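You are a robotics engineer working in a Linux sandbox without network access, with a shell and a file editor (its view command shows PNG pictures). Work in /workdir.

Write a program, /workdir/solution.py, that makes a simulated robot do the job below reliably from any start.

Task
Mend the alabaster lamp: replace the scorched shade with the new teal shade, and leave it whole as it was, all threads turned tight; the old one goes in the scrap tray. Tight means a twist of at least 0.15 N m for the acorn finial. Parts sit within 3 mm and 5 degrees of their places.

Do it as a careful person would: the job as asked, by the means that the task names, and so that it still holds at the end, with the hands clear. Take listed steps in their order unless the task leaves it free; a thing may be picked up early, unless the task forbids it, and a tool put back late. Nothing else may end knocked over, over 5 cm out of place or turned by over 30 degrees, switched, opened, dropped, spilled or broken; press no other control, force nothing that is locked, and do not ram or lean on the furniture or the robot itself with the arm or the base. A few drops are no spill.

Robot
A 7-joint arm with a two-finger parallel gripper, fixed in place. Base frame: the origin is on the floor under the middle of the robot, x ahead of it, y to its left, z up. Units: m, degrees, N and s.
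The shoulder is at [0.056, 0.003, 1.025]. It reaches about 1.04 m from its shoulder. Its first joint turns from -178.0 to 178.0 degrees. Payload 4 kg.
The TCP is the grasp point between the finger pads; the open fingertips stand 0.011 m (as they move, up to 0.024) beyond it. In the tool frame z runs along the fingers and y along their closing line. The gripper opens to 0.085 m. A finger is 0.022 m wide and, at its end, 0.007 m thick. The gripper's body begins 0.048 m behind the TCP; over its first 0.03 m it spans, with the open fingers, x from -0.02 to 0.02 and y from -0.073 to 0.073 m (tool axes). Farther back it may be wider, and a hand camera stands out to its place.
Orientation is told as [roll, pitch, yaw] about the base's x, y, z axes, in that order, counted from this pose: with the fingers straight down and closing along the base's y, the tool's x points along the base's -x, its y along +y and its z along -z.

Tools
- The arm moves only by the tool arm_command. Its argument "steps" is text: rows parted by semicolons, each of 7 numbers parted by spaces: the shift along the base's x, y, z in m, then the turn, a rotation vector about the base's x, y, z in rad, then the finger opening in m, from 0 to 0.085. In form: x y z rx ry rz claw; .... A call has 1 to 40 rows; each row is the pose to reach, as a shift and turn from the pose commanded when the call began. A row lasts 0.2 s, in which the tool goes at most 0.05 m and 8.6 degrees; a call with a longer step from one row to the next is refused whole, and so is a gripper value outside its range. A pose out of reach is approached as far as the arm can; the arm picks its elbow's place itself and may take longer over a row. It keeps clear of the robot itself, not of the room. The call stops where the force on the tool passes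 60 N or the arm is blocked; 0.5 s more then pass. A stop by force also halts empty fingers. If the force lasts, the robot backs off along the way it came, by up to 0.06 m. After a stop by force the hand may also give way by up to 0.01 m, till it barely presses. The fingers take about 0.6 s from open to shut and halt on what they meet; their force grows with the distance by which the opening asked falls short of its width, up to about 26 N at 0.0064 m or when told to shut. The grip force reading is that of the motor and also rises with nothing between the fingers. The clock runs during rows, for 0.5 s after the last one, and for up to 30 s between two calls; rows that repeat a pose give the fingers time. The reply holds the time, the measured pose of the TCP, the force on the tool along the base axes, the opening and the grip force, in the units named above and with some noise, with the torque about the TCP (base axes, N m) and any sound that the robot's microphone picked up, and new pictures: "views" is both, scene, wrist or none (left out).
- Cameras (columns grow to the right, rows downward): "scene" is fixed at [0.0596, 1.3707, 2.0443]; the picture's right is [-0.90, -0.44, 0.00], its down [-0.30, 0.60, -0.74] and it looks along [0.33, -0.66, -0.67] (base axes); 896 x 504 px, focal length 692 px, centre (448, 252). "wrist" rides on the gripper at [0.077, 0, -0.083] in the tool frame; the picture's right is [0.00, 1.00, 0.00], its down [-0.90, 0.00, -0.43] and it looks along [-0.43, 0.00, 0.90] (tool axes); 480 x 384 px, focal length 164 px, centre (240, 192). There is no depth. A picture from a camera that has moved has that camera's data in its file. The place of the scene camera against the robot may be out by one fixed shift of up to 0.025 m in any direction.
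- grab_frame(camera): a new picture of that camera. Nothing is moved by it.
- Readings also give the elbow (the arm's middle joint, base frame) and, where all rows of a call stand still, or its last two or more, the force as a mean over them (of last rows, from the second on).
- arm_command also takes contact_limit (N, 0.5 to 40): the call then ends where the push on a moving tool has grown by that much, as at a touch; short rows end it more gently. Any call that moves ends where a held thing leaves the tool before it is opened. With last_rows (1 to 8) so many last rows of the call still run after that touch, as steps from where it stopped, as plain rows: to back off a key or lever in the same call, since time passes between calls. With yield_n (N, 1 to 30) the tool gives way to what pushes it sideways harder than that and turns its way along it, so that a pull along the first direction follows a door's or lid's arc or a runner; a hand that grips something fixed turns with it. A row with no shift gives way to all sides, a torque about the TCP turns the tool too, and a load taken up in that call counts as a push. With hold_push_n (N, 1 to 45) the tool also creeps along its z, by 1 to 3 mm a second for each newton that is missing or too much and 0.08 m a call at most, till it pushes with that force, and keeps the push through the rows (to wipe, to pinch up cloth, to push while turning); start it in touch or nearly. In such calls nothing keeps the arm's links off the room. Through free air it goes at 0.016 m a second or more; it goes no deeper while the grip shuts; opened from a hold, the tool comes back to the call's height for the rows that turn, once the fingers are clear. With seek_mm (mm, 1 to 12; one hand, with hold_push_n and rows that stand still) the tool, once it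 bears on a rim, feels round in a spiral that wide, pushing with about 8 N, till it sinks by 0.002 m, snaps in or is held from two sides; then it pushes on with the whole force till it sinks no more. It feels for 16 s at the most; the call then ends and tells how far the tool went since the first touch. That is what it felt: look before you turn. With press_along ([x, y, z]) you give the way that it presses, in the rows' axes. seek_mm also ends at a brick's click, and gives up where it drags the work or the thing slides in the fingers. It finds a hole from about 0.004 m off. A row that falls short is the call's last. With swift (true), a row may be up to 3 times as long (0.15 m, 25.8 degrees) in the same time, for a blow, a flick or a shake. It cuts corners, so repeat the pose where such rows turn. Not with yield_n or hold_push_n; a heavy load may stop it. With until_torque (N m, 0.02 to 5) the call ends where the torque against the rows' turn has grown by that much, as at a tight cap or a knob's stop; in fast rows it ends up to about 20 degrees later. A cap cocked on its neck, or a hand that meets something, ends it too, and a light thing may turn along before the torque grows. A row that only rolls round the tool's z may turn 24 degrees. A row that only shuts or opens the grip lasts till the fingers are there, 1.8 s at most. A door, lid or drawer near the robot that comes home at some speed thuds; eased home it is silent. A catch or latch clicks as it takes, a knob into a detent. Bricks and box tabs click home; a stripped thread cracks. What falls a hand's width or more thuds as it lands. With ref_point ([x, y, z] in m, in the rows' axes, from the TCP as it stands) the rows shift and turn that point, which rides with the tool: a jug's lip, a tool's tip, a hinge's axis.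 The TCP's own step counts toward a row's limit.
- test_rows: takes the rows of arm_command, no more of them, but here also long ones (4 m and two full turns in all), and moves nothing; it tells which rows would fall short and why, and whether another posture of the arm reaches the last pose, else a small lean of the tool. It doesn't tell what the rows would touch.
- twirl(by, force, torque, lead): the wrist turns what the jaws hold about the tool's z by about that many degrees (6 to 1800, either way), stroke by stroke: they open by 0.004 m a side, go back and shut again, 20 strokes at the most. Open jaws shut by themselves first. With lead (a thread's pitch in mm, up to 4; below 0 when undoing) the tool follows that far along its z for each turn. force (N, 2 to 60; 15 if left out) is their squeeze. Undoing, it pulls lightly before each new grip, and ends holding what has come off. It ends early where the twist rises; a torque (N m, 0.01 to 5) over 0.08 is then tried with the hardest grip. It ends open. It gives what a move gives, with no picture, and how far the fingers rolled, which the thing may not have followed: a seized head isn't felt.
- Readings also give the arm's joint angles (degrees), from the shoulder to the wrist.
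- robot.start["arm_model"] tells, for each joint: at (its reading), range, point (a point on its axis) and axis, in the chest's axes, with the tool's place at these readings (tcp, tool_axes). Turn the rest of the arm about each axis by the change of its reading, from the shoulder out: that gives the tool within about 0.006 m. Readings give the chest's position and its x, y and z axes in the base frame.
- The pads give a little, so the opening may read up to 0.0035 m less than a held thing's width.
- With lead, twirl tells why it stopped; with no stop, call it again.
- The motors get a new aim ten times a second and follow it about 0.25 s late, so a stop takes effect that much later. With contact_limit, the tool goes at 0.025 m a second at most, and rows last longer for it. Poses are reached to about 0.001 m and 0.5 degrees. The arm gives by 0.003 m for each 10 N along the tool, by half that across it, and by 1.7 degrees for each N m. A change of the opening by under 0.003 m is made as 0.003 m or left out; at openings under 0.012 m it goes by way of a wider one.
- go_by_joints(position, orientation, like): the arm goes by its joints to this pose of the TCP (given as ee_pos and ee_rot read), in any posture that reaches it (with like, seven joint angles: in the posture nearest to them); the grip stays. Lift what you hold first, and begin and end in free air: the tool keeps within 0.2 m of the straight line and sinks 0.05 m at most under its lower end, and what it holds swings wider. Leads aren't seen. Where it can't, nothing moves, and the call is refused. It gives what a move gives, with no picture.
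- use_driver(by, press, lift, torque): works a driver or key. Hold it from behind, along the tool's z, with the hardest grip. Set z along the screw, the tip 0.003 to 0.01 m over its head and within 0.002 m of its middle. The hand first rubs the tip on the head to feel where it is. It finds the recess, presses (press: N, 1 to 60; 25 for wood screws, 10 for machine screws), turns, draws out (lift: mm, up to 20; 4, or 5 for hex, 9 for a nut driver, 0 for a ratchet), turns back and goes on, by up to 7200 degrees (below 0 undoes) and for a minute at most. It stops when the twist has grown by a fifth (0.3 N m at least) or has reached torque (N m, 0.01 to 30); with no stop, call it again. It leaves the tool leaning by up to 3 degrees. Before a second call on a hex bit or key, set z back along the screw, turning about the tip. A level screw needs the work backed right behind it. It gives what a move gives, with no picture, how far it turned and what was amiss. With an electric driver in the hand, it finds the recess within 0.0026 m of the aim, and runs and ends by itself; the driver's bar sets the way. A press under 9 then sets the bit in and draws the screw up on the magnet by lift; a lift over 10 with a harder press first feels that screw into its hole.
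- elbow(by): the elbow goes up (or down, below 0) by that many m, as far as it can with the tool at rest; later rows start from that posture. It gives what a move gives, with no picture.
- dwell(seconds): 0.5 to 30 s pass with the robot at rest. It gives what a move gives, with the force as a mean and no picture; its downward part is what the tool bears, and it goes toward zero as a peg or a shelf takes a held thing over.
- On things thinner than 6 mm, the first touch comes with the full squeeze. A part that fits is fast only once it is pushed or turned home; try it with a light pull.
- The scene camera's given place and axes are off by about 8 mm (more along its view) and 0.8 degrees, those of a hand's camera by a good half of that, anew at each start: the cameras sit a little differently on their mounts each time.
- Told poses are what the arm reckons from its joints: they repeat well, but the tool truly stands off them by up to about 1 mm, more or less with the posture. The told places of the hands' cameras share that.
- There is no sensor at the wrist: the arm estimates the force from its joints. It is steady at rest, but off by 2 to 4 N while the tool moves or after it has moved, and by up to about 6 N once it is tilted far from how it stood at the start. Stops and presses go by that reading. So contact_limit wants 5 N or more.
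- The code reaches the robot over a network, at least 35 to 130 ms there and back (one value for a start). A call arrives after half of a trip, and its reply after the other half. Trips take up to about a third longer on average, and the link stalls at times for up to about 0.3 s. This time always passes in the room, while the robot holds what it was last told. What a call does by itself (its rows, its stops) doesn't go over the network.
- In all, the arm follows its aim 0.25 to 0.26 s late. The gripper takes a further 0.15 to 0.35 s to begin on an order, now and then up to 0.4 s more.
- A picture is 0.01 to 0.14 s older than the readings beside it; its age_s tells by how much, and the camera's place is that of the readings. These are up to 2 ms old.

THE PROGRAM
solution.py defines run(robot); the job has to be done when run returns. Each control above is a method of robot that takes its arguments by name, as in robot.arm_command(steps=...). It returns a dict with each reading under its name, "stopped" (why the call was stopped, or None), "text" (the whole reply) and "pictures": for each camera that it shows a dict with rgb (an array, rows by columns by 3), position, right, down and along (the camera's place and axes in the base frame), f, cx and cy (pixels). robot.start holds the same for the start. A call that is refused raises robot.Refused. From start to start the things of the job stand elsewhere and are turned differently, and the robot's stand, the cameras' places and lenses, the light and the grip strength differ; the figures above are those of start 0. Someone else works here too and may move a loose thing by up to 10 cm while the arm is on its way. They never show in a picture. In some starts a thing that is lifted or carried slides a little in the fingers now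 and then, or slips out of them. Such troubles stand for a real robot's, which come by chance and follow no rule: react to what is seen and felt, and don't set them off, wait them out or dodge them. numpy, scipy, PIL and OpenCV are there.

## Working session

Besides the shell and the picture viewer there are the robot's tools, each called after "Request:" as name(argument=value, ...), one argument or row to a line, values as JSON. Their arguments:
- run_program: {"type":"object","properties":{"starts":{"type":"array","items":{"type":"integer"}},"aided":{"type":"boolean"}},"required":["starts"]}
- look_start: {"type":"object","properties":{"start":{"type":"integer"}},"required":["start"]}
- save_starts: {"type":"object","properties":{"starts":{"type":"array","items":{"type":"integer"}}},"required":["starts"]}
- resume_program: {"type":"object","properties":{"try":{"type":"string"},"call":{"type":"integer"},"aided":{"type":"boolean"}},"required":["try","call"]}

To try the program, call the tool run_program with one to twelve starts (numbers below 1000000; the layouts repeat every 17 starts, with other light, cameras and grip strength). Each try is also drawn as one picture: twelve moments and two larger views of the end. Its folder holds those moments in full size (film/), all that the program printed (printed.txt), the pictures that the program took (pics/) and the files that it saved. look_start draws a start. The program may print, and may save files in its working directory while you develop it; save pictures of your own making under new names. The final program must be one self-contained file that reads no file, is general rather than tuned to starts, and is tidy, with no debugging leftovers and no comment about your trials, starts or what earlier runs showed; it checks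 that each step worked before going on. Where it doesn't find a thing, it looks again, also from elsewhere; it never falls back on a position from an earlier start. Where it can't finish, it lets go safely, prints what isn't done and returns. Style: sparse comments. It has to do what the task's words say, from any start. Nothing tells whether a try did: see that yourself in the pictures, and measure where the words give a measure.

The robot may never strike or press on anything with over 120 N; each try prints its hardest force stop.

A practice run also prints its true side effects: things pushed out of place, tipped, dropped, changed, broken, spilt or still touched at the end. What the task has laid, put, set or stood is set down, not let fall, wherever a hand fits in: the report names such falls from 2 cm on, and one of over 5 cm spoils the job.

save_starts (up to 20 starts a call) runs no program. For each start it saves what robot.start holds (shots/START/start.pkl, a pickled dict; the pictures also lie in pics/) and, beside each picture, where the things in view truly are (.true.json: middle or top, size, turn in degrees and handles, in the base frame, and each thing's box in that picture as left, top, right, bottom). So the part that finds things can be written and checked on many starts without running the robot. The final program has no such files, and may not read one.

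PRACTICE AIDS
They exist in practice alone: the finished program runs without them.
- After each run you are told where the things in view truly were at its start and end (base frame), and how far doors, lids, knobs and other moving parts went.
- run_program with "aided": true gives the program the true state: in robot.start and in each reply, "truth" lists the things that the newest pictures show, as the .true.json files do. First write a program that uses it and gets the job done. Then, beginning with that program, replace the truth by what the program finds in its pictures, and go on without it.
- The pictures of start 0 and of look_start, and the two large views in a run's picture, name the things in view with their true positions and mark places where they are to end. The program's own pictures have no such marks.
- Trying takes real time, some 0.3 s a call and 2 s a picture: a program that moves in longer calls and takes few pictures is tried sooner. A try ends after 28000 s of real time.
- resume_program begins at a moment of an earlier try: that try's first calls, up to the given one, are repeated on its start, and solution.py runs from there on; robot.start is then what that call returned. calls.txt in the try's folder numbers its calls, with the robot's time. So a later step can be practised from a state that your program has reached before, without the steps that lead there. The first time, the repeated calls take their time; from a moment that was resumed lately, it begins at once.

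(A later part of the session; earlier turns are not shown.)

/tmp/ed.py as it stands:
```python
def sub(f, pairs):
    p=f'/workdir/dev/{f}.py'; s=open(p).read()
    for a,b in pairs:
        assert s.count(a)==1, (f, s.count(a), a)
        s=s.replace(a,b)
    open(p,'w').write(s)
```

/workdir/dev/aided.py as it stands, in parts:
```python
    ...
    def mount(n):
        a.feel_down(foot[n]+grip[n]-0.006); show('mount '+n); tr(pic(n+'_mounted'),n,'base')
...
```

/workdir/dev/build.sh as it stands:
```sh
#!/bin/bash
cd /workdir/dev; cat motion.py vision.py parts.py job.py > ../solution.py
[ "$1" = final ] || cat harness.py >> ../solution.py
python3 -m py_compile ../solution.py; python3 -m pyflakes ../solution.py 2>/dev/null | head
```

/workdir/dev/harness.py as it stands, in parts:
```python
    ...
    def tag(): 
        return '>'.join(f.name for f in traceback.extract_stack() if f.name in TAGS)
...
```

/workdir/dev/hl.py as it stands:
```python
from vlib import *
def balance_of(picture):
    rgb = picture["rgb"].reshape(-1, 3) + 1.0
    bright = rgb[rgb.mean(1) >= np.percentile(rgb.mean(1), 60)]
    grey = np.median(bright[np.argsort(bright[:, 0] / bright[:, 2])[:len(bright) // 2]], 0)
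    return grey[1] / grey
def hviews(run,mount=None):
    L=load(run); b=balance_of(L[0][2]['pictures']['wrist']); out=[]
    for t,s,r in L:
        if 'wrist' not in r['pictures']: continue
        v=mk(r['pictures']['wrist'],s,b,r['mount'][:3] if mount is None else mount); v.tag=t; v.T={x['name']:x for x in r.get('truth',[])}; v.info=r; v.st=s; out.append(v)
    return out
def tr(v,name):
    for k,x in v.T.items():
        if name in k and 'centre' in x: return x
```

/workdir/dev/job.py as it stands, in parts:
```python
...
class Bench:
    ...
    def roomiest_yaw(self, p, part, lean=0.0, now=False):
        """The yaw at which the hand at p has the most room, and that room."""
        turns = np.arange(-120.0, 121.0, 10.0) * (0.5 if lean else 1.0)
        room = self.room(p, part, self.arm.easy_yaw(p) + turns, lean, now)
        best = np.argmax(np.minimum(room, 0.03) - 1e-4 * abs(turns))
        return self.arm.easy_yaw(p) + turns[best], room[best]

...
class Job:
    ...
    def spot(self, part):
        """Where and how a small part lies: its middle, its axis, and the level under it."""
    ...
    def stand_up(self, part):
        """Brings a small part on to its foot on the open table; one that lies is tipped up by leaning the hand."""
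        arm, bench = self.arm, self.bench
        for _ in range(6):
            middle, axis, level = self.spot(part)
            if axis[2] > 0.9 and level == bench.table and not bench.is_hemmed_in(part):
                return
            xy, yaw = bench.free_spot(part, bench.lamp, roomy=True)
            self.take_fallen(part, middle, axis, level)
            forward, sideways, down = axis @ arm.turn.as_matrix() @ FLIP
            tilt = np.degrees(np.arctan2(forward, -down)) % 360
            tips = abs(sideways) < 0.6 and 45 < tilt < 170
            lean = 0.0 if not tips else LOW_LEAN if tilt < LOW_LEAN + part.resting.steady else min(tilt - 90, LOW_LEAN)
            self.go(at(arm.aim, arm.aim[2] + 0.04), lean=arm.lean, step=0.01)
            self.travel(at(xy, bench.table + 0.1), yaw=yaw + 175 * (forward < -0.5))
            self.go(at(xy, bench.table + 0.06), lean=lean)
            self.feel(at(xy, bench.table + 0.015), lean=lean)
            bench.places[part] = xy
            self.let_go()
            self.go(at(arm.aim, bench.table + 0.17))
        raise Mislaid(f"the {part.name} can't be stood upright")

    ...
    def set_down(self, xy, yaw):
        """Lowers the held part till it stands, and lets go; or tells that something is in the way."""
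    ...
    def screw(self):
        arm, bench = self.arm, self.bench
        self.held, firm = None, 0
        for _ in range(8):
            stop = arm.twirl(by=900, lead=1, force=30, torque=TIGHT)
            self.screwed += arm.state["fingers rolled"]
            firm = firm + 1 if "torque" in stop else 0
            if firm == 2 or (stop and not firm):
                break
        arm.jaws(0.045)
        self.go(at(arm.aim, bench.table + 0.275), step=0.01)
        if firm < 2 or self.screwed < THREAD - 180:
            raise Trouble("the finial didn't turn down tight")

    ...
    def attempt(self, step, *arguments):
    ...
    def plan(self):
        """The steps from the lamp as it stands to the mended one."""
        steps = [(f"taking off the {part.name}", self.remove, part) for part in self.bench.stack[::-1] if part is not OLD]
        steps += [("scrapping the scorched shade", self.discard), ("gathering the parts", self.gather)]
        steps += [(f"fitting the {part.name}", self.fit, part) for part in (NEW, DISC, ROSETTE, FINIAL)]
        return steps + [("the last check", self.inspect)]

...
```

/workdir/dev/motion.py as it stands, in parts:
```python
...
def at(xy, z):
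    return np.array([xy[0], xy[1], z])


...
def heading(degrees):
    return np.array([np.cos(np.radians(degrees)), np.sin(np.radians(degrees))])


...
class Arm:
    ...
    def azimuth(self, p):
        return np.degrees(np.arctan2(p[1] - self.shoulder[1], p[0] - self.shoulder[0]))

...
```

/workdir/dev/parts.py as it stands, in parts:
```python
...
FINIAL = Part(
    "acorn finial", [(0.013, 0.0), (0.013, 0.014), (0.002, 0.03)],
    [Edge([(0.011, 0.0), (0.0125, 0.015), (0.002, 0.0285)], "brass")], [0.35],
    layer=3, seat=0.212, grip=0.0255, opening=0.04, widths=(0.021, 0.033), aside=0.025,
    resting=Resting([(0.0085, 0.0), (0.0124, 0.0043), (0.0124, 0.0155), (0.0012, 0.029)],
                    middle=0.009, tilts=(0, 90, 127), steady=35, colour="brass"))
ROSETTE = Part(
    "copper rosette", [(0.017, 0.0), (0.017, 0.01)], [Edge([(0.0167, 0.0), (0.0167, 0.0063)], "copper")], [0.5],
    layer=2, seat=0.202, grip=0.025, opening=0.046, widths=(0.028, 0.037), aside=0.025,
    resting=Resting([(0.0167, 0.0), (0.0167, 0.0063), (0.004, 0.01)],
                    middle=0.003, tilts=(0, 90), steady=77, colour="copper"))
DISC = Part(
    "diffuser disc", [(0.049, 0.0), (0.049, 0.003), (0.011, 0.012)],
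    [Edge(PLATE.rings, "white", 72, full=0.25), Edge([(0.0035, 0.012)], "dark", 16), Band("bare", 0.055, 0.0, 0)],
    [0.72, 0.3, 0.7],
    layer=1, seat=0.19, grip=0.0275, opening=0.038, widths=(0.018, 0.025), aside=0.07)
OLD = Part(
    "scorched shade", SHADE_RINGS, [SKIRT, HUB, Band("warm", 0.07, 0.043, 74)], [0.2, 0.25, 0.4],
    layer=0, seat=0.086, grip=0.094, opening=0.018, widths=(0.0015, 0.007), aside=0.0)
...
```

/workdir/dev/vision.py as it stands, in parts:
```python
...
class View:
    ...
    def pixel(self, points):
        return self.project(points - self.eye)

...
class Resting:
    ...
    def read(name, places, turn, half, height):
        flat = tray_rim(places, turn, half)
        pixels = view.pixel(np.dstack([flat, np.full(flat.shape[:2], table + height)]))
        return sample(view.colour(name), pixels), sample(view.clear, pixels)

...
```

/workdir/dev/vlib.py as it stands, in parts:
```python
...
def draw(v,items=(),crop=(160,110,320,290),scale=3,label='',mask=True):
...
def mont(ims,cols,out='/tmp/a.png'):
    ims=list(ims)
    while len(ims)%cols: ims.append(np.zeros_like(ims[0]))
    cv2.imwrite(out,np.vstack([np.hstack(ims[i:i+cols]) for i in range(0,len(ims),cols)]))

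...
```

```bash
cd /workdir/dev; python3 - <<'E'
exec(open('/tmp/ed.py').read())
sub('job',[('''        steps = [(f"taking off the {part.name}", self.remove, part) for part in self.bench.stack[::-1] if part is not OLD]
''','''        upper = [part for part in self.bench.stack if part is not OLD]
        steps = [(f"taking off the {part.name}", self.remove, part) for part in reversed(upper)]
''')])
E
cat > expH.py <<'E'


_gather, _relief, _S = Job.gather, relief, {'n': 0, 'fake': False}
def _T(job, part):
    t = [x for x in job.arm.robot.grab_frame(camera='wrist')['truth'] if part.name in x['name'] and 'centre' in x]
    return t and (t[0]['centre'], t[0]['tilt'])
def relief(view, middle):
    r, t = _relief(view, middle), _T(_S['job'], ROSETTE)
    if t and t[1] > 170: _S['fake'] = False
    print('relief', round(float(r), 2), t, _S['fake'], file=open('exp.txt', 'a'))
    return 0.0 if _S['fake'] else r
def _g(job):
    _gather(job); _S['n'] += 1; _S['job'] = job
    if _S['n'] > 1: return
    bench, arm = job.bench, job.arm
    rng = np.random.default_rng(int(abs(bench.mount[0]) * 1e7))
    _S['fake'] = True; job.astray.add(ROSETTE)
    try: job.attempt(job.regain, ROSETTE)
    except Trouble as e: print('flip failed', e)
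    _S['fake'] = False
    part = [DISC, FINIAL, ROSETTE][rng.integers(3)]
    job.attempt(job.acquire, part)
    for turn in rng.permutation(np.arange(90, 271, 30)):
        xy = bench.lamp + 0.108 * heading(arm.azimuth(bench.lamp) + turn)
        if all(np.linalg.norm(xy - q) > 0.085 + p.radius for p, q in bench.places.items()): break
    job.set_down(xy, bench.roomiest_yaw(at(xy, bench.table + part.grip), part, now=True)[0])
    print('put', part.name, turn, file=open('exp.txt', 'a'))
Job.gather = _g
E
cat motion.py vision.py parts.py job.py expH.py harness.py > ../solution.py; python3 -m py_compile ../solution.py
```

```text
(no output)
```

Request:
run_program(
  starts=[0,3,6,14],
  aided=true,
)

```text
start 0: the program ran to its end; ended at 1776 s after 513 calls; force stops 0; side effects: none; picture: runs/034_start0/film.png
truly, at the start (base frame, m): new teal shade middle [0.655, 0.508, 0.792], turned 167.0 degrees; diffuser disc middle [0.62, 0.2, 0.936], turned -90.0 degrees; copper rosette middle [0.62, 0.2, 0.947], turned -90.0 degrees; acorn finial middle [0.62, 0.2, 0.967], turned -90.0 degrees; scorched shade middle [0.62, 0.201, 0.878], turned -90.0 degrees; scrap tray top [0.6, -0.12, 0.743], turned -90.0 degrees
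truly, at the end (base frame, m): new teal shade middle [0.622, 0.197, 0.878], turned 151.0 degrees; diffuser disc middle [0.621, 0.198, 0.936], turned -150.0 degrees; copper rosette middle [0.621, 0.197, 0.947], turned -115.0 degrees; acorn finial middle [0.621, 0.197, 0.967], turned -55.0 degrees; scorched shade middle [0.601, -0.119, 0.796], turned -124.0 degrees; pygmy bulb middle [0.621, 0.197, 0.859], turned -90.0 degrees; alabaster lamp base middle [0.621, 0.197, 0.85], turned -90.0 degrees
flip failed the copper rosette can't be stood upright
Taking the shade off again: there is no room for the hand at the diffuser disc.
The lamp is mended.

start 3: the program ran to its end; ended at 1615 s after 458 calls; force stops 0; side effects: none; picture: runs/034_start3/film.png
truly, at the start (base frame, m): new teal shade middle [0.623, 0.249, 0.792], turned -42.0 degrees; diffuser disc middle [0.62, 0.0, 0.936], turned -90.0 degrees; copper rosette middle [0.62, 0.0, 0.947], turned -90.0 degrees; acorn finial middle [0.62, 0.0, 0.967], turned -90.0 degrees; scorched shade middle [0.62, 0.001, 0.878], turned -90.0 degrees; scrap tray top [0.6, -0.32, 0.743], turned -90.0 degrees; pygmy bulb middle [0.62, 0.0, 0.859], turned -90.0 degrees
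truly, at the end (base frame, m): new teal shade middle [0.619, 0.002, 0.878], turned -92.0 degrees; diffuser disc middle [0.619, 0.001, 0.936], turned -83.0 degrees; copper rosette middle [0.618, 0.0, 0.947], turned -46.0 degrees; acorn finial middle [0.618, 0.001, 0.967], turned -122.0 degrees; scorched shade middle [0.597, -0.307, 0.796], turned -122.0 degrees; scrap tray top [0.6, -0.32, 0.743], turned -90.0 degrees; pygmy bulb middle [0.618, 0.001, 0.859], turned -91.0 degrees; alabaster lamp base middle [0.618, 0.001, 0.85], turned -91.0 degrees
flip failed the copper rosette can't be stood upright
Taking the shade off again: there is no room for the hand at the copper rosette.
The lamp is mended.

start 6: the program ran to its end; ended at 1749 s after 493 calls; force stops 0; side effects: none; picture: runs/034_start6/film.png
truly, at the start (base frame, m): new teal shade middle [0.476, 0.346, 0.792], turned -162.0 degrees; diffuser disc middle [0.57, 0.05, 0.936], turned -90.0 degrees; copper rosette middle [0.57, 0.05, 0.947], turned -90.0 degrees; acorn finial middle [0.57, 0.05, 0.967], turned -90.0 degrees; scorched shade middle [0.57, 0.051, 0.878], turned -90.0 degrees; scrap tray top [0.55, -0.27, 0.743], turned -90.0 degrees; pygmy bulb middle [0.57, 0.05, 0.859], turned -90.0 degrees; alabaster lamp base middle [0.57, 0.05, 0.85], turned -90.0 degrees
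truly, at the end (base frame, m): new teal shade middle [0.573, 0.05, 0.878], turned 145.0 degrees; diffuser disc middle [0.572, 0.05, 0.936], turned -88.0 degrees; copper rosette middle [0.572, 0.05, 0.947], turned -43.0 degrees; acorn finial middle [0.572, 0.051, 0.967], turned -57.0 degrees; scorched shade middle [0.549, -0.257, 0.796], turned -125.0 degrees; scrap tray top [0.55, -0.27, 0.743], turned -90.0 degrees; pygmy bulb middle [0.572, 0.051, 0.859], turned -95.0 degrees; alabaster lamp base middle [0.572, 0.051, 0.85], turned -95.0 degrees
flip failed the copper rosette can't be stood upright
Taking the shade off again: there is no room for the hand at the diffuser disc.
Trying again: the copper rosette left the fingers.
The lamp is mended.

start 14: the program ran to its end; ended at 1797 s after 528 calls; force stops 0; side effects: none; picture: runs/034_start14/film.png
truly, at the start (base frame, m): new teal shade middle [0.574, 0.445, 0.792], turned 77.0 degrees; diffuser disc middle [0.57, 0.15, 0.936], turned -90.0 degrees; copper rosette middle [0.57, 0.15, 0.947], turned -90.0 degrees; acorn finial middle [0.57, 0.15, 0.967], turned -90.0 degrees; scorched shade middle [0.57, 0.151, 0.878], turned -90.0 degrees; scrap tray top [0.55, -0.17, 0.743], turned -90.0 degrees; pygmy bulb middle [0.57, 0.15, 0.859], turned -90.0 degrees
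truly, at the end (base frame, m): new teal shade middle [0.569, 0.15, 0.878], turned 31.0 degrees; diffuser disc middle [0.57, 0.149, 0.936], turned -89.0 degrees; copper rosette middle [0.569, 0.15, 0.947], turned -74.0 degrees; acorn finial middle [0.57, 0.15, 0.967], turned -165.0 degrees; scorched shade middle [0.55, -0.164, 0.796], turned -126.0 degrees; scrap tray top [0.55, -0.17, 0.743], turned -90.0 degrees; pygmy bulb middle [0.57, 0.15, 0.859], turned -90.0 degrees; alabaster lamp base middle [0.57, 0.15, 0.85], turned -90.0 degrees
flip failed the copper rosette can't be stood upright
Taking the shade off again: there is no room for the hand at the acorn finial.
The lamp is mended.
```

```bash
cd /workdir/runs; awk 'NR%3==0' 034_start0/exp.txt | head -8; grep -n "stand_up" 034_start0/trace.txt | grep -v "pic\|study\|spot" | sed -n 12,36p | cut -c1-160
```

```text
relief 0.08 ([0.61, 0.051, 0.745], 0) True
relief 0.08 ([0.52, -0.379, 0.745], 0) True
relief 0.12 ([0.486, 0.573, 0.756], 90) True
relief 0.2 ([0.515, 0.354, 0.745], 0) True
relief 0.13 ([0.497, 0.563, 0.756], 90) True
relief 0.09 ([0.624, -0.392, 0.745], 0) True
relief 0.03 [] False
relief 0.64 ([0.612, -0.405, 0.756], 90) False
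128:476 rshadO:regain>stand_up>let_go  [0.5199, -0.3796, 0.7635] [0.0, 0.0, 140.4] w0.0464 F[-0.6, -1.3, 1.2]   
129:477 rshadO:regain>stand_up>let_go  [0.5201, -0.3799, 0.8235] [0.0, 0.0, 140.4] w0.0464 F[-0.3, -0.5, 0.3]   
130:479 rshadO:regain>stand_up  [0.5201, -0.3801, 0.9105] [0.0, 0.1, 140.4] w0.0464 F[0.0, 0.2, -1.0]   
153:532 rshadO:regain>stand_up>take_fallen  [0.491, -0.3561, 1.0247] [2.8, -45.1, -43.6] w0.0464 F[-0.3, 0.0, -0.2]   
154:541 rshadO:regain>stand_up>take_fallen>feel  [0.492, -0.3565, 0.8286] [2.9, -45.1, -43.6] w0.0464 F[0.3, -0.7, 1.5]   
155:543 rshadO:regain>stand_up>take_fallen>feel  [0.4918, -0.3566, 0.7942] [2.8, -45.1, -43.6] w0.0464 F[-0.3, -0.5, 1.1]   
156:549 rshadO:regain>stand_up>take_fallen>feel  [0.5138, -0.374, 0.7663] [2.8, -45.1, -43.6] w0.0464 F[-2.4, -0.3, 2.1]   
157:550 rshadO:regain>stand_up>take_fallen>shut_on  [0.5138, -0.374, 0.7663] [2.8, -45.1, -43.6] w0.0317 F[-2.6, -0.5, 2.1]   
158:552 rshadO:regain>stand_up  [0.5139, -0.3735, 0.8062] [2.8, -45.1, -43.6] w0.0317 F[-1.9, -1.4, 0.6]   
159:561 rshadO:regain>stand_up  [0.4857, 0.2162, 0.9928] [1.1, 0.5, -96.1] w0.0317 F[1.4, -1.6, -0.7]   
160:566 rshadO:regain>stand_up  [0.4703, 0.5505, 0.8403] [0.2, 0.0, -126.6] w0.0314 F[0.4, -1.0, 0.5]   
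161:569 rshadO:regain>stand_up  [0.4705, 0.5499, 0.8] [0.2, 62.0, -126.4] w0.0314 F[0.9, 1.0, 0.4]   
162:576 rshadO:regain>stand_up>feel  [0.4702, 0.5499, 0.7608] [0.0, 61.9, -126.6] w0.0314 F[-0.6, 0.3, 0.9] stopped in row 30: the force on the tool changed by 
163:577 rshadO:regain>stand_up>let_go  [0.4702, 0.5499, 0.7607] [0.0, 61.9, -126.6] w0.0464 F[-0.6, 0.6, 0.4]   
164:579 rshadO:regain>stand_up>let_go  [0.4384, 0.5078, 0.7893] [0.0, 62.0, -126.6] w0.0464 F[1.5, 0.3, -0.2]   
165:582 rshadO:regain>stand_up  [0.4377, 0.5074, 0.9107] [-0.2, 0.0, -126.6] w0.0464 F[-0.6, -0.4, -1.0]   
186:634 rshadO:regain>stand_up>take_fallen  [0.4873, 0.5719, 1.0252] [0.9, -9.8, 48.4] w0.0464 F[-1.1, -0.8, 0.0]   
187:642 rshadO:regain>stand_up>take_fallen>feel  [0.4872, 0.5727, 0.8279] [0.0, -1.1, 48.5] w0.0464 F[0.5, 0.0, 1.2]   
188:644 rshadO:regain>stand_up>take_fallen>feel  [0.4878, 0.572, 0.8036] [-0.1, -0.1, 48.5] w0.0464 F[0.5, -0.5, 1.8]   
189:650 rshadO:regain>stand_up>take_fallen>feel  [0.4876, 0.5722, 0.7635] [-0.1, -0.1, 48.5] w0.0464 F[-1.3, -0.8, 2.3]   
190:651 rshadO:regain>stand_up>take_fallen>shut_on  [0.4876, 0.5721, 0.7638] [-0.1, -0.1, 48.5] w0.032 F[-1.4, -0.4, 2.2]   
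191:653 rshadO:regain>stand_up  [0.4874, 0.572, 0.8032] [0.0, -0.1, 48.5] w0.032 F[-0.1, -0.5, 0.2]   
192:662 rshadO:regain>stand_up  [0.5102, 0.3504, 0.9551] [0.3, 0.0, -141.9] w0.0314 F[-0.2, -0.6, 0.2]   
193:663 rshadO:regain>stand_up  [0.5099, 0.3505, 0.8406] [0.2, 0.0, -141.9] w0.0314 F[0.0, -0.6, 0.1]   
194:666 rshadO:regain>stand_up  [0.51, 0.3497, 0.8011] [0.6, 61.8, -141.5] w0.0314 F[0.2, 0.7, -0.2]   
```

```bash
cd /workdir/runs; for s in 0 3 6 14; do echo == $s; grep relief 034_start$s/exp.txt | sed 's/relief //; s/(\[.*\], /t/; s/) .*//; s/\[\] .*/t?/' | tr '\n' ';'; echo; done; cd ../dev; cat > t35.py <<'E'
from hl import *
ims=[]
for run in ('034_start0','034_start3','034_start6','034_start14'):
    n=0
    for i,v in enumerate(hviews(run)):
        t=tr(v,'rosette')
        if v.tag.endswith('study') and t and t['tilt']<5 and n<6:
            n+=1
            c=np.round(v.pixel(np.array(t['centre']))).astype(int)
            ims.append(draw(v,crop=(c[0]-28,c[1]-28,c[0]+28,c[1]+28),scale=4,label=f"{run[-3:]} {relief(v,at(t['centre'],0.749)):.2f}",mask=False))
mont(ims,6)
E
python3 t35.py
```

```text
== 0
0.54 t0;0.32 t0;0.08 t0;0.24 t0;0.23 t0;0.08 t0;0.59 t90;0.22 t90;0.12 t90;0.14 t0;0.2 t0;0.2 t0;0.68 t90;0.23 t90;0.13 t90;0.24 t0;0.28 t0;0.09 t0;0.02 t?;0.03 t?;0.03 t?;0.61 t90;0.64 t90;0.11 t90;0.22 t0;0.2 t0;0.09 t0;
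== 3
0.49 t0;0.21 t0;0.27 t0;0.17 t0;0.24 t0;0.24 t0;0.75 t90;0.41 t90;0.09 t90;0.16 t0;0.21 t0;0.19 t0;0.02 t180;0.04 t180;0.05 t180;0.65 t90;0.24 t90;0.16 t90;0.13 t0;0.15 t0;0.19 t0;
== 6
0.48 t0;0.22 t0;0.34 t0;0.18 t0;0.36 t0;0.09 t0;0.65 t90;0.33 t90;0.1 t90;0.12 t0;0.21 t0;0.32 t0;0.61 t90;0.31 t90;0.09 t90;0.18 t0;0.2 t0;0.33 t0;0.69 t90;0.29 t90;0.12 t90;0.68 t90;0.34 t90;0.12 t90;0.15 t0;0.19 t0;0.34 t0;
== 14
0.39 t0;0.14 t0;0.41 t0;0.12 t0;0.26 t0;0.34 t0;0.67 t90;0.32 t90;0.09 t90;0.1 t0;0.23 t0;0.33 t0;0.67 t90;0.38 t90;0.08 t90;0.13 t0;0.17 t0;0.35 t0;0.65 t90;0.36 t90;0.08 t90;0.31 t0;0.15 t0;0.18 t0;
```

View /tmp/a.png

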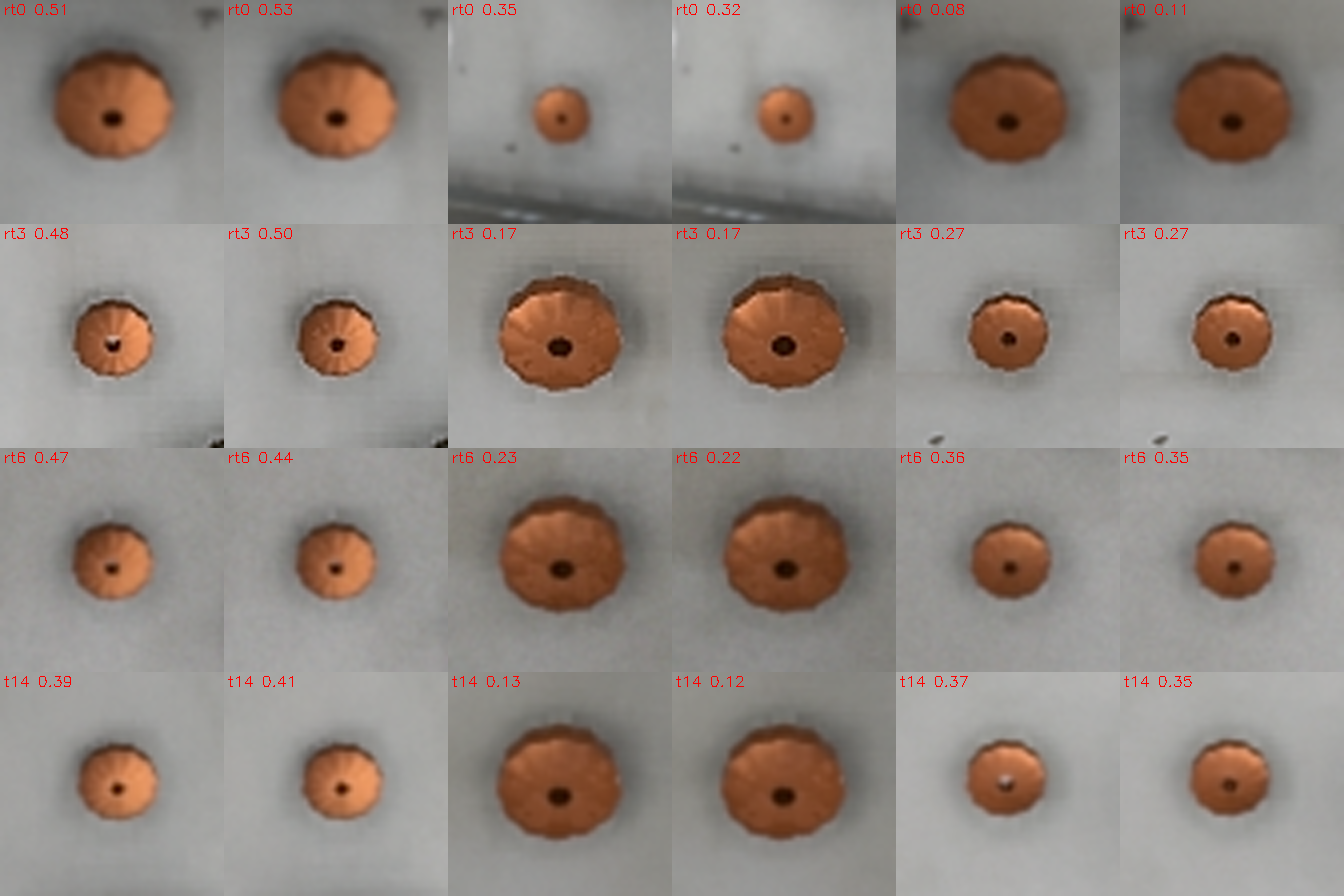

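```bash
cd /workdir/dev; python3 - <<'E'
exec(open('/tmp/ed.py').read())
sub('job',[('''        for _ in range(6):
            middle, axis, level = self.spot(part)''','''        for _ in range(8):
            middle, axis, level = self.spot(part)''')])
E
./build.sh
```

```text
(no output)
```

Request:
run_program(
  starts=[102,103,104,105,106,107,108,109,110,111,112,113],
  aided=true,
)

```text
start 102: the program ran to its end; ended at 1156 s after 324 calls; force stops 0; side effects: none; picture: runs/035_start102/film.png
truly, at the start (base frame, m): new teal shade middle [0.655, 0.508, 0.792], turned 167.0 degrees; diffuser disc middle [0.62, 0.2, 0.936], turned -90.0 degrees; copper rosette middle [0.62, 0.2, 0.947], turned -90.0 degrees; acorn finial middle [0.62, 0.2, 0.967], turned -90.0 degrees; scorched shade middle [0.62, 0.201, 0.878], turned -90.0 degrees; scrap tray top [0.6, -0.12, 0.743], turned -90.0 degrees; scrap tray middle [0.6, -0.12, 0.755], turned -90.0 degrees
truly, at the end (base frame, m): new teal shade middle [0.62, 0.2, 0.878], turned 151.0 degrees; diffuser disc middle [0.62, 0.201, 0.936], turned -91.0 degrees; copper rosette middle [0.62, 0.201, 0.947], turned -87.0 degrees; acorn finial middle [0.619, 0.2, 0.967], turned -85.0 degrees; scorched shade middle [0.599, -0.113, 0.796], turned -123.0 degrees; scrap tray top [0.6, -0.12, 0.743], turned -90.0 degrees; pygmy bulb middle [0.619, 0.2, 0.859], turned -91.0 degrees; alabaster lamp base middle [0.619, 0.2, 0.85], turned -91.0 degrees
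Trying again: the copper rosette isn't where it was.
Taking the shade off again: there is no room for the hand at the copper rosette.
The lamp is mended.

start 103: the program ran to its end; ended at 758 s after 170 calls; force stops 0; side effects: none; picture: runs/035_start103/film.png
truly, at the start (base frame, m): new teal shade middle [0.515, 0.488, 0.792], turned -60.0 degrees; diffuser disc middle [0.57, 0.2, 0.936], turned -90.0 degrees; copper rosette middle [0.57, 0.2, 0.947], turned -90.0 degrees; acorn finial middle [0.57, 0.2, 0.967], turned -90.0 degrees; scorched shade middle [0.57, 0.201, 0.878], turned -90.0 degrees; scrap tray top [0.55, -0.12, 0.743], turned -90.0 degrees; pygmy bulb middle [0.57, 0.2, 0.859], turned -90.0 degrees
truly, at the end (base frame, m): new teal shade middle [0.57, 0.202, 0.878], turned -89.0 degrees; diffuser disc middle [0.57, 0.2, 0.936], turned -90.0 degrees; copper rosette middle [0.569, 0.201, 0.947], turned -96.0 degrees; acorn finial middle [0.57, 0.2, 0.967], turned -81.0 degrees; scorched shade middle [0.549, -0.111, 0.796], turned -125.0 degrees; scrap tray top [0.55, -0.12, 0.743], turned -90.0 degrees; pygmy bulb middle [0.57, 0.2, 0.859], turned -90.0 degrees; alabaster lamp base middle [0.57, 0.2, 0.85], turned -90.0 degrees
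The lamp is mended.

start 104: the program ran to its end; ended at 837 s after 199 calls; force stops 0; side effects: none; picture: runs/035_start104/film.png
truly, at the start (base frame, m): new teal shade middle [0.735, 0.466, 0.792], turned 157.0 degrees; diffuser disc middle [0.67, 0.15, 0.936], turned -90.0 degrees; copper rosette middle [0.67, 0.15, 0.947], turned -90.0 degrees; acorn finial middle [0.67, 0.15, 0.967], turned -90.0 degrees; scorched shade middle [0.67, 0.151, 0.878], turned -90.0 degrees; scrap tray top [0.65, -0.17, 0.743], turned -90.0 degrees
truly, at the end (base frame, m): new teal shade middle [0.671, 0.149, 0.878], turned 150.0 degrees; diffuser disc middle [0.67, 0.149, 0.936], turned -85.0 degrees; copper rosette middle [0.67, 0.149, 0.947], turned -75.0 degrees; acorn finial middle [0.67, 0.15, 0.967], turned -47.0 degrees; scorched shade middle [0.649, -0.165, 0.796], turned -121.0 degrees; scrap tray top [0.65, -0.17, 0.743], turned -90.0 degrees; pygmy bulb middle [0.67, 0.15, 0.859], turned -90.0 degrees
Trying again: the copper rosette left the fingers.
The lamp is mended.

start 105: the program ran to its end; ended at 734 s after 164 calls; force stops 0; side effects: none; picture: runs/035_start105/film.png
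truly, at the start (base frame, m): new teal shade middle [0.623, 0.249, 0.792], turned -42.0 degrees; diffuser disc middle [0.62, 0.0, 0.936], turned -90.0 degrees; copper rosette middle [0.62, 0.0, 0.947], turned -90.0 degrees; acorn finial middle [0.62, 0.0, 0.967], turned -90.0 degrees; scorched shade middle [0.62, 0.001, 0.878], turned -90.0 degrees; scrap tray top [0.6, -0.32, 0.743], turned -90.0 degrees; pygmy bulb middle [0.62, 0.0, 0.859], turned -90.0 degrees; alabaster lamp base middle [0.62, 0.0, 0.85], turned -90.0 degrees
truly, at the end (base frame, m): new teal shade middle [0.621, 0.0, 0.878], turned -90.0 degrees; diffuser disc middle [0.62, 0.0, 0.936], turned -99.0 degrees; copper rosette middle [0.62, -0.001, 0.947], turned -90.0 degrees; acorn finial middle [0.62, 0.0, 0.967], turned -77.0 degrees; scorched shade middle [0.597, -0.31, 0.796], turned -121.0 degrees; scrap tray top [0.6, -0.32, 0.743], turned -90.0 degrees; alabaster lamp base middle [0.62, 0.0, 0.85], turned -90.0 degrees
The lamp is mended.

start 106: the program ran to its end; ended at 807 s after 192 calls; force stops 0; side effects: none; picture: runs/035_start106/film.png
truly, at the start (base frame, m): new teal shade middle [0.637, 0.495, 0.792], turned -27.0 degrees; diffuser disc middle [0.67, 0.2, 0.936], turned -90.0 degrees; copper rosette middle [0.67, 0.2, 0.947], turned -90.0 degrees; acorn finial middle [0.67, 0.2, 0.967], turned -90.0 degrees; scorched shade middle [0.67, 0.201, 0.878], turned -90.0 degrees; scrap tray top [0.65, -0.12, 0.743], turned -90.0 degrees
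truly, at the end (base frame, m): new teal shade middle [0.669, 0.201, 0.878], turned -84.0 degrees; diffuser disc middle [0.669, 0.2, 0.936], turned 42.0 degrees; copper rosette middle [0.669, 0.2, 0.947], turned -86.0 degrees; acorn finial middle [0.669, 0.2, 0.967], turned -61.0 degrees; scorched shade middle [0.644, -0.115, 0.796], turned -114.0 degrees; scrap tray top [0.65, -0.12, 0.743], turned -90.0 degrees; pygmy bulb middle [0.669, 0.2, 0.859], turned -90.0 degrees
Trying again: the diffuser disc left the fingers.
The lamp is mended.

start 107: the program ran to its end; ended at 716 s after 159 calls; force stops 0; side effects: none; picture: runs/035_start107/film.png
truly, at the start (base frame, m): new teal shade middle [0.627, 0.257, 0.792], turned -14.0 degrees; diffuser disc middle [0.57, 0.05, 0.936], turned -90.0 degrees; copper rosette middle [0.57, 0.05, 0.947], turned -90.0 degrees; acorn finial middle [0.57, 0.05, 0.967], turned -90.0 degrees; scorched shade middle [0.57, 0.051, 0.878], turned -90.0 degrees; scrap tray top [0.55, -0.27, 0.743], turned -90.0 degrees; pygmy bulb middle [0.57, 0.05, 0.859], turned -90.0 degrees; alabaster lamp base middle [0.57, 0.05, 0.85], turned -90.0 degrees
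truly, at the end (base frame, m): new teal shade middle [0.569, 0.054, 0.878], turned -89.0 degrees; diffuser disc middle [0.569, 0.053, 0.936], turned -47.0 degrees; copper rosette middle [0.569, 0.052, 0.947], turned -87.0 degrees; acorn finial middle [0.569, 0.052, 0.967], turned -63.0 degrees; scorched shade middle [0.549, -0.262, 0.796], turned -125.0 degrees; scrap tray top [0.55, -0.27, 0.743], turned -90.0 degrees; pygmy bulb middle [0.569, 0.052, 0.859], turned -89.0 degrees; alabaster lamp base middle [0.569, 0.052, 0.85], turned -89.0 degrees
The lamp is mended.

start 108: the program ran to its end; ended at 750 s after 180 calls; force stops 0; side effects: none; picture: runs/035_start108/film.png
truly, at the start (base frame, m): new teal shade middle [0.476, 0.346, 0.792], turned -162.0 degrees; diffuser disc middle [0.57, 0.05, 0.936], turned -90.0 degrees; copper rosette middle [0.57, 0.05, 0.947], turned -90.0 degrees; acorn finial middle [0.57, 0.05, 0.967], turned -90.0 degrees; scorched shade middle [0.57, 0.051, 0.878], turned -90.0 degrees; scrap tray top [0.55, -0.27, 0.743], turned -90.0 degrees; pygmy bulb middle [0.57, 0.05, 0.859], turned -90.0 degrees; alabaster lamp base middle [0.57, 0.05, 0.85], turned -90.0 degrees
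truly, at the end (base frame, m): new teal shade middle [0.57, 0.05, 0.878], turned 93.0 degrees; diffuser disc middle [0.57, 0.05, 0.936], turned -150.0 degrees; copper rosette middle [0.57, 0.05, 0.947], turned 120.0 degrees; acorn finial middle [0.57, 0.051, 0.967], turned -61.0 degrees; scorched shade middle [0.549, -0.259, 0.796], turned -125.0 degrees; scrap tray top [0.55, -0.27, 0.743], turned -90.0 degrees; pygmy bulb middle [0.57, 0.051, 0.859], turned -91.0 degrees; alabaster lamp base middle [0.57, 0.051, 0.85], turned -91.0 degrees
Trying again: the teal shade doesn't go on to the stud as it is held.
The lamp is mended.

start 109: the program ran to its end; ended at 794 s after 185 calls; force stops 0; side effects: none; picture: runs/035_start109/film.png
truly, at the start (base frame, m): new teal shade middle [0.629, 0.245, 0.792], turned 80.0 degrees; diffuser disc middle [0.67, 0.0, 0.936], turned -90.0 degrees; copper rosette middle [0.67, 0.0, 0.947], turned -90.0 degrees; acorn finial middle [0.67, 0.0, 0.967], turned -90.0 degrees; scorched shade middle [0.67, 0.001, 0.878], turned -90.0 degrees; scrap tray top [0.65, -0.32, 0.743], turned -90.0 degrees
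truly, at the end (base frame, m): new teal shade middle [0.67, 0.0, 0.878], turned 30.0 degrees; diffuser disc middle [0.671, 0.0, 0.936], turned -89.0 degrees; copper rosette middle [0.671, 0.0, 0.947], turned -91.0 degrees; acorn finial middle [0.671, 0.0, 0.967], turned -60.0 degrees; scorched shade middle [0.647, -0.309, 0.796], turned -119.0 degrees; scrap tray top [0.65, -0.32, 0.743], turned -90.0 degrees; pygmy bulb middle [0.671, 0.0, 0.859], turned -90.0 degrees; alabaster lamp base middle [0.671, 0.0, 0.85], turned -90.0 degrees
Trying again: the copper rosette isn't where it was.
The lamp is mended.

start 110: the program ran to its end; ended at 746 s after 166 calls; force stops 0; side effects: none; picture: runs/035_start110/film.png
truly, at the start (base frame, m): new teal shade middle [0.559, 0.483, 0.792], turned 37.0 degrees; diffuser disc middle [0.62, 0.15, 0.936], turned -90.0 degrees; copper rosette middle [0.62, 0.15, 0.947], turned -90.0 degrees; acorn finial middle [0.62, 0.15, 0.967], turned -90.0 degrees; scorched shade middle [0.62, 0.151, 0.878], turned -90.0 degrees; scrap tray top [0.6, -0.17, 0.743], turned -90.0 degrees; pygmy bulb middle [0.62, 0.15, 0.859], turned -90.0 degrees; alabaster lamp base middle [0.62, 0.15, 0.85], turned -90.0 degrees
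truly, at the end (base frame, m): new teal shade middle [0.619, 0.151, 0.878], turned -89.0 degrees; diffuser disc middle [0.619, 0.151, 0.936], turned -89.0 degrees; copper rosette middle [0.62, 0.151, 0.947], turned -75.0 degrees; acorn finial middle [0.619, 0.15, 0.967], turned -52.0 degrees; scorched shade middle [0.601, -0.165, 0.796], turned -124.0 degrees; scrap tray top [0.6, -0.17, 0.743], turned -90.0 degrees; pygmy bulb middle [0.619, 0.15, 0.859], turned -90.0 degrees; alabaster lamp base middle [0.619, 0.15, 0.85], turned -90.0 degrees
The lamp is mended.

start 111: the program ran to its end; ended at 781 s after 182 calls; force stops 0; side effects: none; picture: runs/035_start111/film.png
truly, at the start (base frame, m): new teal shade middle [0.531, 0.414, 0.792], turned -149.0 degrees; diffuser disc middle [0.52, 0.15, 0.936], turned -90.0 degrees; copper rosette middle [0.52, 0.15, 0.947], turned -90.0 degrees; acorn finial middle [0.52, 0.15, 0.967], turned -90.0 degrees; scorched shade middle [0.52, 0.151, 0.878], turned -90.0 degrees; scrap tray top [0.5, -0.17, 0.743], turned -90.0 degrees; pygmy bulb middle [0.52, 0.15, 0.859], turned -90.0 degrees; alabaster lamp base middle [0.52, 0.15, 0.85], turned -90.0 degrees
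truly, at the end (base frame, m): new teal shade middle [0.519, 0.149, 0.878], turned 149.0 degrees; diffuser disc middle [0.519, 0.15, 0.936], turned -91.0 degrees; copper rosette middle [0.519, 0.15, 0.947], turned -91.0 degrees; acorn finial middle [0.519, 0.15, 0.967], turned -62.0 degrees; scorched shade middle [0.5, -0.165, 0.796], turned -130.0 degrees; pygmy bulb middle [0.519, 0.15, 0.859], turned -91.0 degrees; alabaster lamp base middle [0.519, 0.15, 0.85], turned -91.0 degrees
The lamp is mended.

start 112: the program ran to its end; ended at 727 s after 159 calls; force stops 0; side effects: none; picture: runs/035_start112/film.png
truly, at the start (base frame, m): new teal shade middle [0.503, 0.443, 0.792], turned 155.0 degrees; diffuser disc middle [0.57, 0.15, 0.936], turned -90.0 degrees; copper rosette middle [0.57, 0.15, 0.947], turned -90.0 degrees; acorn finial middle [0.57, 0.15, 0.967], turned -90.0 degrees; scorched shade middle [0.57, 0.151, 0.878], turned -90.0 degrees; scrap tray top [0.55, -0.17, 0.743], turned -90.0 degrees
truly, at the end (base frame, m): new teal shade middle [0.569, 0.15, 0.878], turned 30.0 degrees; diffuser disc middle [0.569, 0.151, 0.936], turned -102.0 degrees; copper rosette middle [0.57, 0.151, 0.947], turned -99.0 degrees; acorn finial middle [0.57, 0.15, 0.967], turned -65.0 degrees; scorched shade middle [0.551, -0.168, 0.796], turned -127.0 degrees; pygmy bulb middle [0.57, 0.15, 0.859], turned -90.0 degrees; alabaster lamp base middle [0.57, 0.15, 0.85], turned -90.0 degrees
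The lamp is mended.

start 113: the program ran to its end; ended at 739 s after 168 calls; force stops 0; side effects: none; picture: runs/035_start113/film.png
truly, at the start (base frame, m): new teal shade middle [0.61, 0.438, 0.792], turned -8.0 degrees; diffuser disc middle [0.57, 0.05, 0.936], turned -90.0 degrees; copper rosette middle [0.57, 0.05, 0.947], turned -90.0 degrees; acorn finial middle [0.57, 0.05, 0.967], turned -90.0 degrees; scorched shade middle [0.57, 0.051, 0.878], turned -90.0 degrees; scrap tray top [0.55, -0.27, 0.743], turned -90.0 degrees; pygmy bulb middle [0.57, 0.05, 0.859], turned -90.0 degrees
truly, at the end (base frame, m): new teal shade middle [0.57, 0.053, 0.878], turned -91.0 degrees; diffuser disc middle [0.57, 0.052, 0.936], turned -86.0 degrees; copper rosette middle [0.569, 0.051, 0.947], turned -86.0 degrees; acorn finial middle [0.57, 0.052, 0.967], turned -53.0 degrees; scorched shade middle [0.552, -0.263, 0.796], turned -126.0 degrees; scrap tray top [0.55, -0.27, 0.743], turned -90.0 degrees; pygmy bulb middle [0.569, 0.052, 0.859], turned -91.0 degrees; alabaster lamp base middle [0.569, 0.052, 0.85], turned -91.0 degrees
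The lamp is mended.
```

```bash
cd /workdir/runs; grep -n "fshad\|fix_held\|find_lying: teal\|is_on\|free_spot: teal" 035_start108/trace.txt | cut -c1-165 | sed -n 1,75p
```

```text
17:    find_lying: teal shade [471.7, 347.9, 740.0] tilt [0. 0.] err[-4.3, 1.9] tilt0
18:    find_lying: teal shade [471.7, 347.9, 740.0] tilt [0. 0.] err[-4.3, 1.9] tilt0
36:    find_lying: teal shade [472.0, 350.5, 740.0] tilt [0. 0.] err[-4.0, 4.5] tilt0
53:    find_lying: teal shade [469.9, 348.7, 740.0] tilt [0. 0.] err[-6.1, 2.7] tilt0
70:    find_lying: teal shade [472.6, 348.7, 740.0] tilt [0. 0.] err[-3.4, 2.7] tilt0
95:376 fshad:fetch>pick  [0.4526, 0.3324, 0.9296] [0.0, 0.0, -139.8] w0.018 F[-2.3, 1.2, 0.9]   
97:    find_lying: teal shade [471.7, 347.3, 742.4] tilt [0.2 0.5] err[-4.3, 1.3] tilt0
98:378 fshad:fetch>pick  [0.4477, 0.3388, 0.9304] [-0.1, -0.1, -161.5] w0.018 F[-1.0, 1.2, 0.7]   
99:380 fshad:fetch>pick>feel  [0.4483, 0.3383, 0.8858] [-0.1, -0.1, -161.4] w0.018 F[-1.0, 1.5, 1.0]   
101:    find_lying: teal shade [473.6, 347.4, 741.4] tilt [0.4 0.2] err[-2.4, 1.4] tilt0
102:384 fshad:fetch>pick>feel  [0.4499, 0.3385, 0.8349] [-0.1, -0.1, -161.4] w0.018 F[-1.7, 2.3, 0.4]   
104:    find_lying: teal shade [473.7, 347.1, 739.6] tilt [0.2 0.2] err[-2.3, 1.1] tilt0
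105:386 fshad:fetch>pick>shut_on  [0.4497, 0.3386, 0.8359] [-0.1, -0.1, -161.4] w0.0036 F[-0.8, 1.7, 0.5]   
106:387 fshad:fetch  [0.4501, 0.3388, 0.8661] [-0.2, -0.1, -161.4] w0.0036 F[-0.3, 1.2, -0.7]   
107:393 fshad:put_on>over_lamp  [0.5378, 0.0699, 1.0835] [-0.1, 0.1, 150.6] w0.0036 F[-0.4, 3.0, 1.2]   
110:395 fshad:put_on>over_lamp  [0.5374, 0.0705, 0.9743] [-0.2, 0.2, 150.6] w0.0036 F[-1.1, 0.2, -0.6]   
114:    fix_held: False offset [-26.0, 0.3, -100.7] err[3.3, -0.4] tilt7
116:    free_spot: teal shade [-98.9, 278.6] yaw -141
117:401 fshad:put_on>lay_aside>set_down  [0.4497, 0.3142, 0.9507] [0.0, 0.2, -141.0] w0.0036 F[-0.8, 1.1, -0.1]   
118:406 fshad:put_on>lay_aside>set_down>feel  [0.4496, 0.314, 0.8626] [0.0, 0.1, -141.0] w0.0036 F[-0.3, 2.8, 0.3]   
119:408 fshad:put_on>lay_aside>set_down>feel  [0.4495, 0.3141, 0.8545] [0.0, 0.3, -141.1] w0.0036 F[-1.0, -0.8, 1.1] stopped in row 7: the force on the tool changed 
120:409 fshad:put_on>lay_aside>set_down>let_go  [0.4495, 0.3141, 0.8545] [0.0, 0.2, -141.0] w0.018 F[-1.1, -0.8, 0.9]   
121:411 fshad:put_on>lay_aside>set_down>let_go  [0.4493, 0.3135, 0.9156] [0.0, 0.3, -141.0] w0.018 F[-0.5, 1.0, 0.6]   
123:    find_lying: teal shade [462.3, 325.9, 742.3] tilt [0.2 0.3] err[-2.7, 1.9] tilt0
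124:412 fshad:fetch>pick  [0.4417, 0.3093, 0.9303] [0.0, 0.3, -141.0] w0.018 F[-1.2, -0.8, 0.1]   
126:    find_lying: teal shade [461.9, 325.7, 742.5] tilt [0.2 0.4] err[-3.1, 1.7] tilt0
127:412 fshad:fetch>pick  [0.4429, 0.3093, 0.9303] [0.0, 0.3, -140.6] w0.018 F[-0.5, -0.6, 0.7]   
128:415 fshad:fetch>pick>feel  [0.4425, 0.3089, 0.886] [0.0, 0.2, -140.5] w0.018 F[-1.2, 1.5, 0.1]   
130:    find_lying: teal shade [461.7, 325.7, 741.1] tilt [0.3 0.4] err[-3.3, 1.7] tilt0
131:419 fshad:fetch>pick>feel  [0.4428, 0.3089, 0.8352] [0.0, 0.2, -140.5] w0.018 F[0.7, -0.3, -0.2]   
133:    find_lying: teal shade [462.6, 325.2, 739.8] tilt [0.3 0.3] err[-2.4, 1.2] tilt0
134:421 fshad:fetch>pick>shut_on  [0.4427, 0.3089, 0.8352] [0.0, 0.2, -140.6] w0.0036 F[0.3, -0.2, -0.1]   
135:422 fshad:fetch  [0.4427, 0.3083, 0.8656] [0.0, 0.2, -140.6] w0.0036 F[-0.5, 0.0, -0.9]   
136:428 fshad:put_on>over_lamp  [0.5376, 0.0695, 1.0839] [-0.1, -0.1, 150.9] w0.0036 F[-0.8, 0.6, 0.3]   
139:430 fshad:put_on>over_lamp  [0.5383, 0.0698, 0.9748] [-0.1, 0.0, 151.0] w0.0036 F[-0.1, 1.0, -0.5]   
143:    fix_held: True offset [-25.6, 0.5, -95.6] err[-0.5, 1.0] tilt0
144:431 fshad:put_on  [0.5469, 0.064, 0.9647] [-0.1, -0.1, 150.9] w0.0036 F[0.1, 0.6, 1.1]   
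145:440 fshad:put_on>feel  [0.5475, 0.064, 0.926] [-0.1, -0.1, 150.9] w0.0036 F[-0.2, 1.4, 0.0]   
146:442 fshad:put_on>feel  [0.5481, 0.0643, 0.9212] [-0.2, 0.1, 150.9] w0.0036 F[-1.2, 2.0, 1.3]   
147:    is_on: True short -0.4
148:443 fshad:let_go  [0.5476, 0.0641, 0.9198] [-0.1, 0.1, 150.9] w0.018 F[-0.6, 2.3, 0.7]   
149:445 fshad:let_go  [0.5475, 0.0642, 1.0151] [-0.2, 0.1, 150.9] w0.018 F[-1.7, 1.6, 0.8]   
166:    fix_held: True offset [-0.2, 0.4, -27.7] err[-0.9, 0.7] tilt0
169:    is_on: True short -0.1
188:    fix_held: True offset [-1.8, -0.0, -24.4] err[-0.3, 0.4] tilt0
191:    is_on: True short 0.1
210:    fix_held: True offset [-0.8, -0.1, -25.4] err[0.1, 0.7] tilt1
213:537 ffini:put_on>is_on>stroke  [0.5692, 0.0522, 0.9827] [-0.1, 0.2, -173.8] w0.0248 F[-1.3, 2.7, 2.6]   
214:542 ffini:put_on>is_on>stroke  [0.5702, 0.0526, 0.9826] [-0.1, -0.2, 45.7] w0.0248 F[2.3, 1.8, -0.8]   
215:543 ffini:put_on>is_on>stroke  [0.5702, 0.0526, 0.9826] [-0.1, -0.1, 45.7] w0.0248 F[2.3, 1.7, -0.6]   
216:545 ffini:put_on>is_on>comes_up>feel  [0.5691, 0.0524, 0.9825] [-0.1, -0.1, 45.9] w0.0248 F[2.2, 1.1, -2.8] stopped in row 8: the force on the tool changed by as
217:546 ffini:put_on>is_on>comes_up  [0.569, 0.0524, 0.9825] [-0.2, -0.1, 45.9] w0.0248 F[2.2, 1.1, -2.5]   
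218:    is_on: True short -0.7
```

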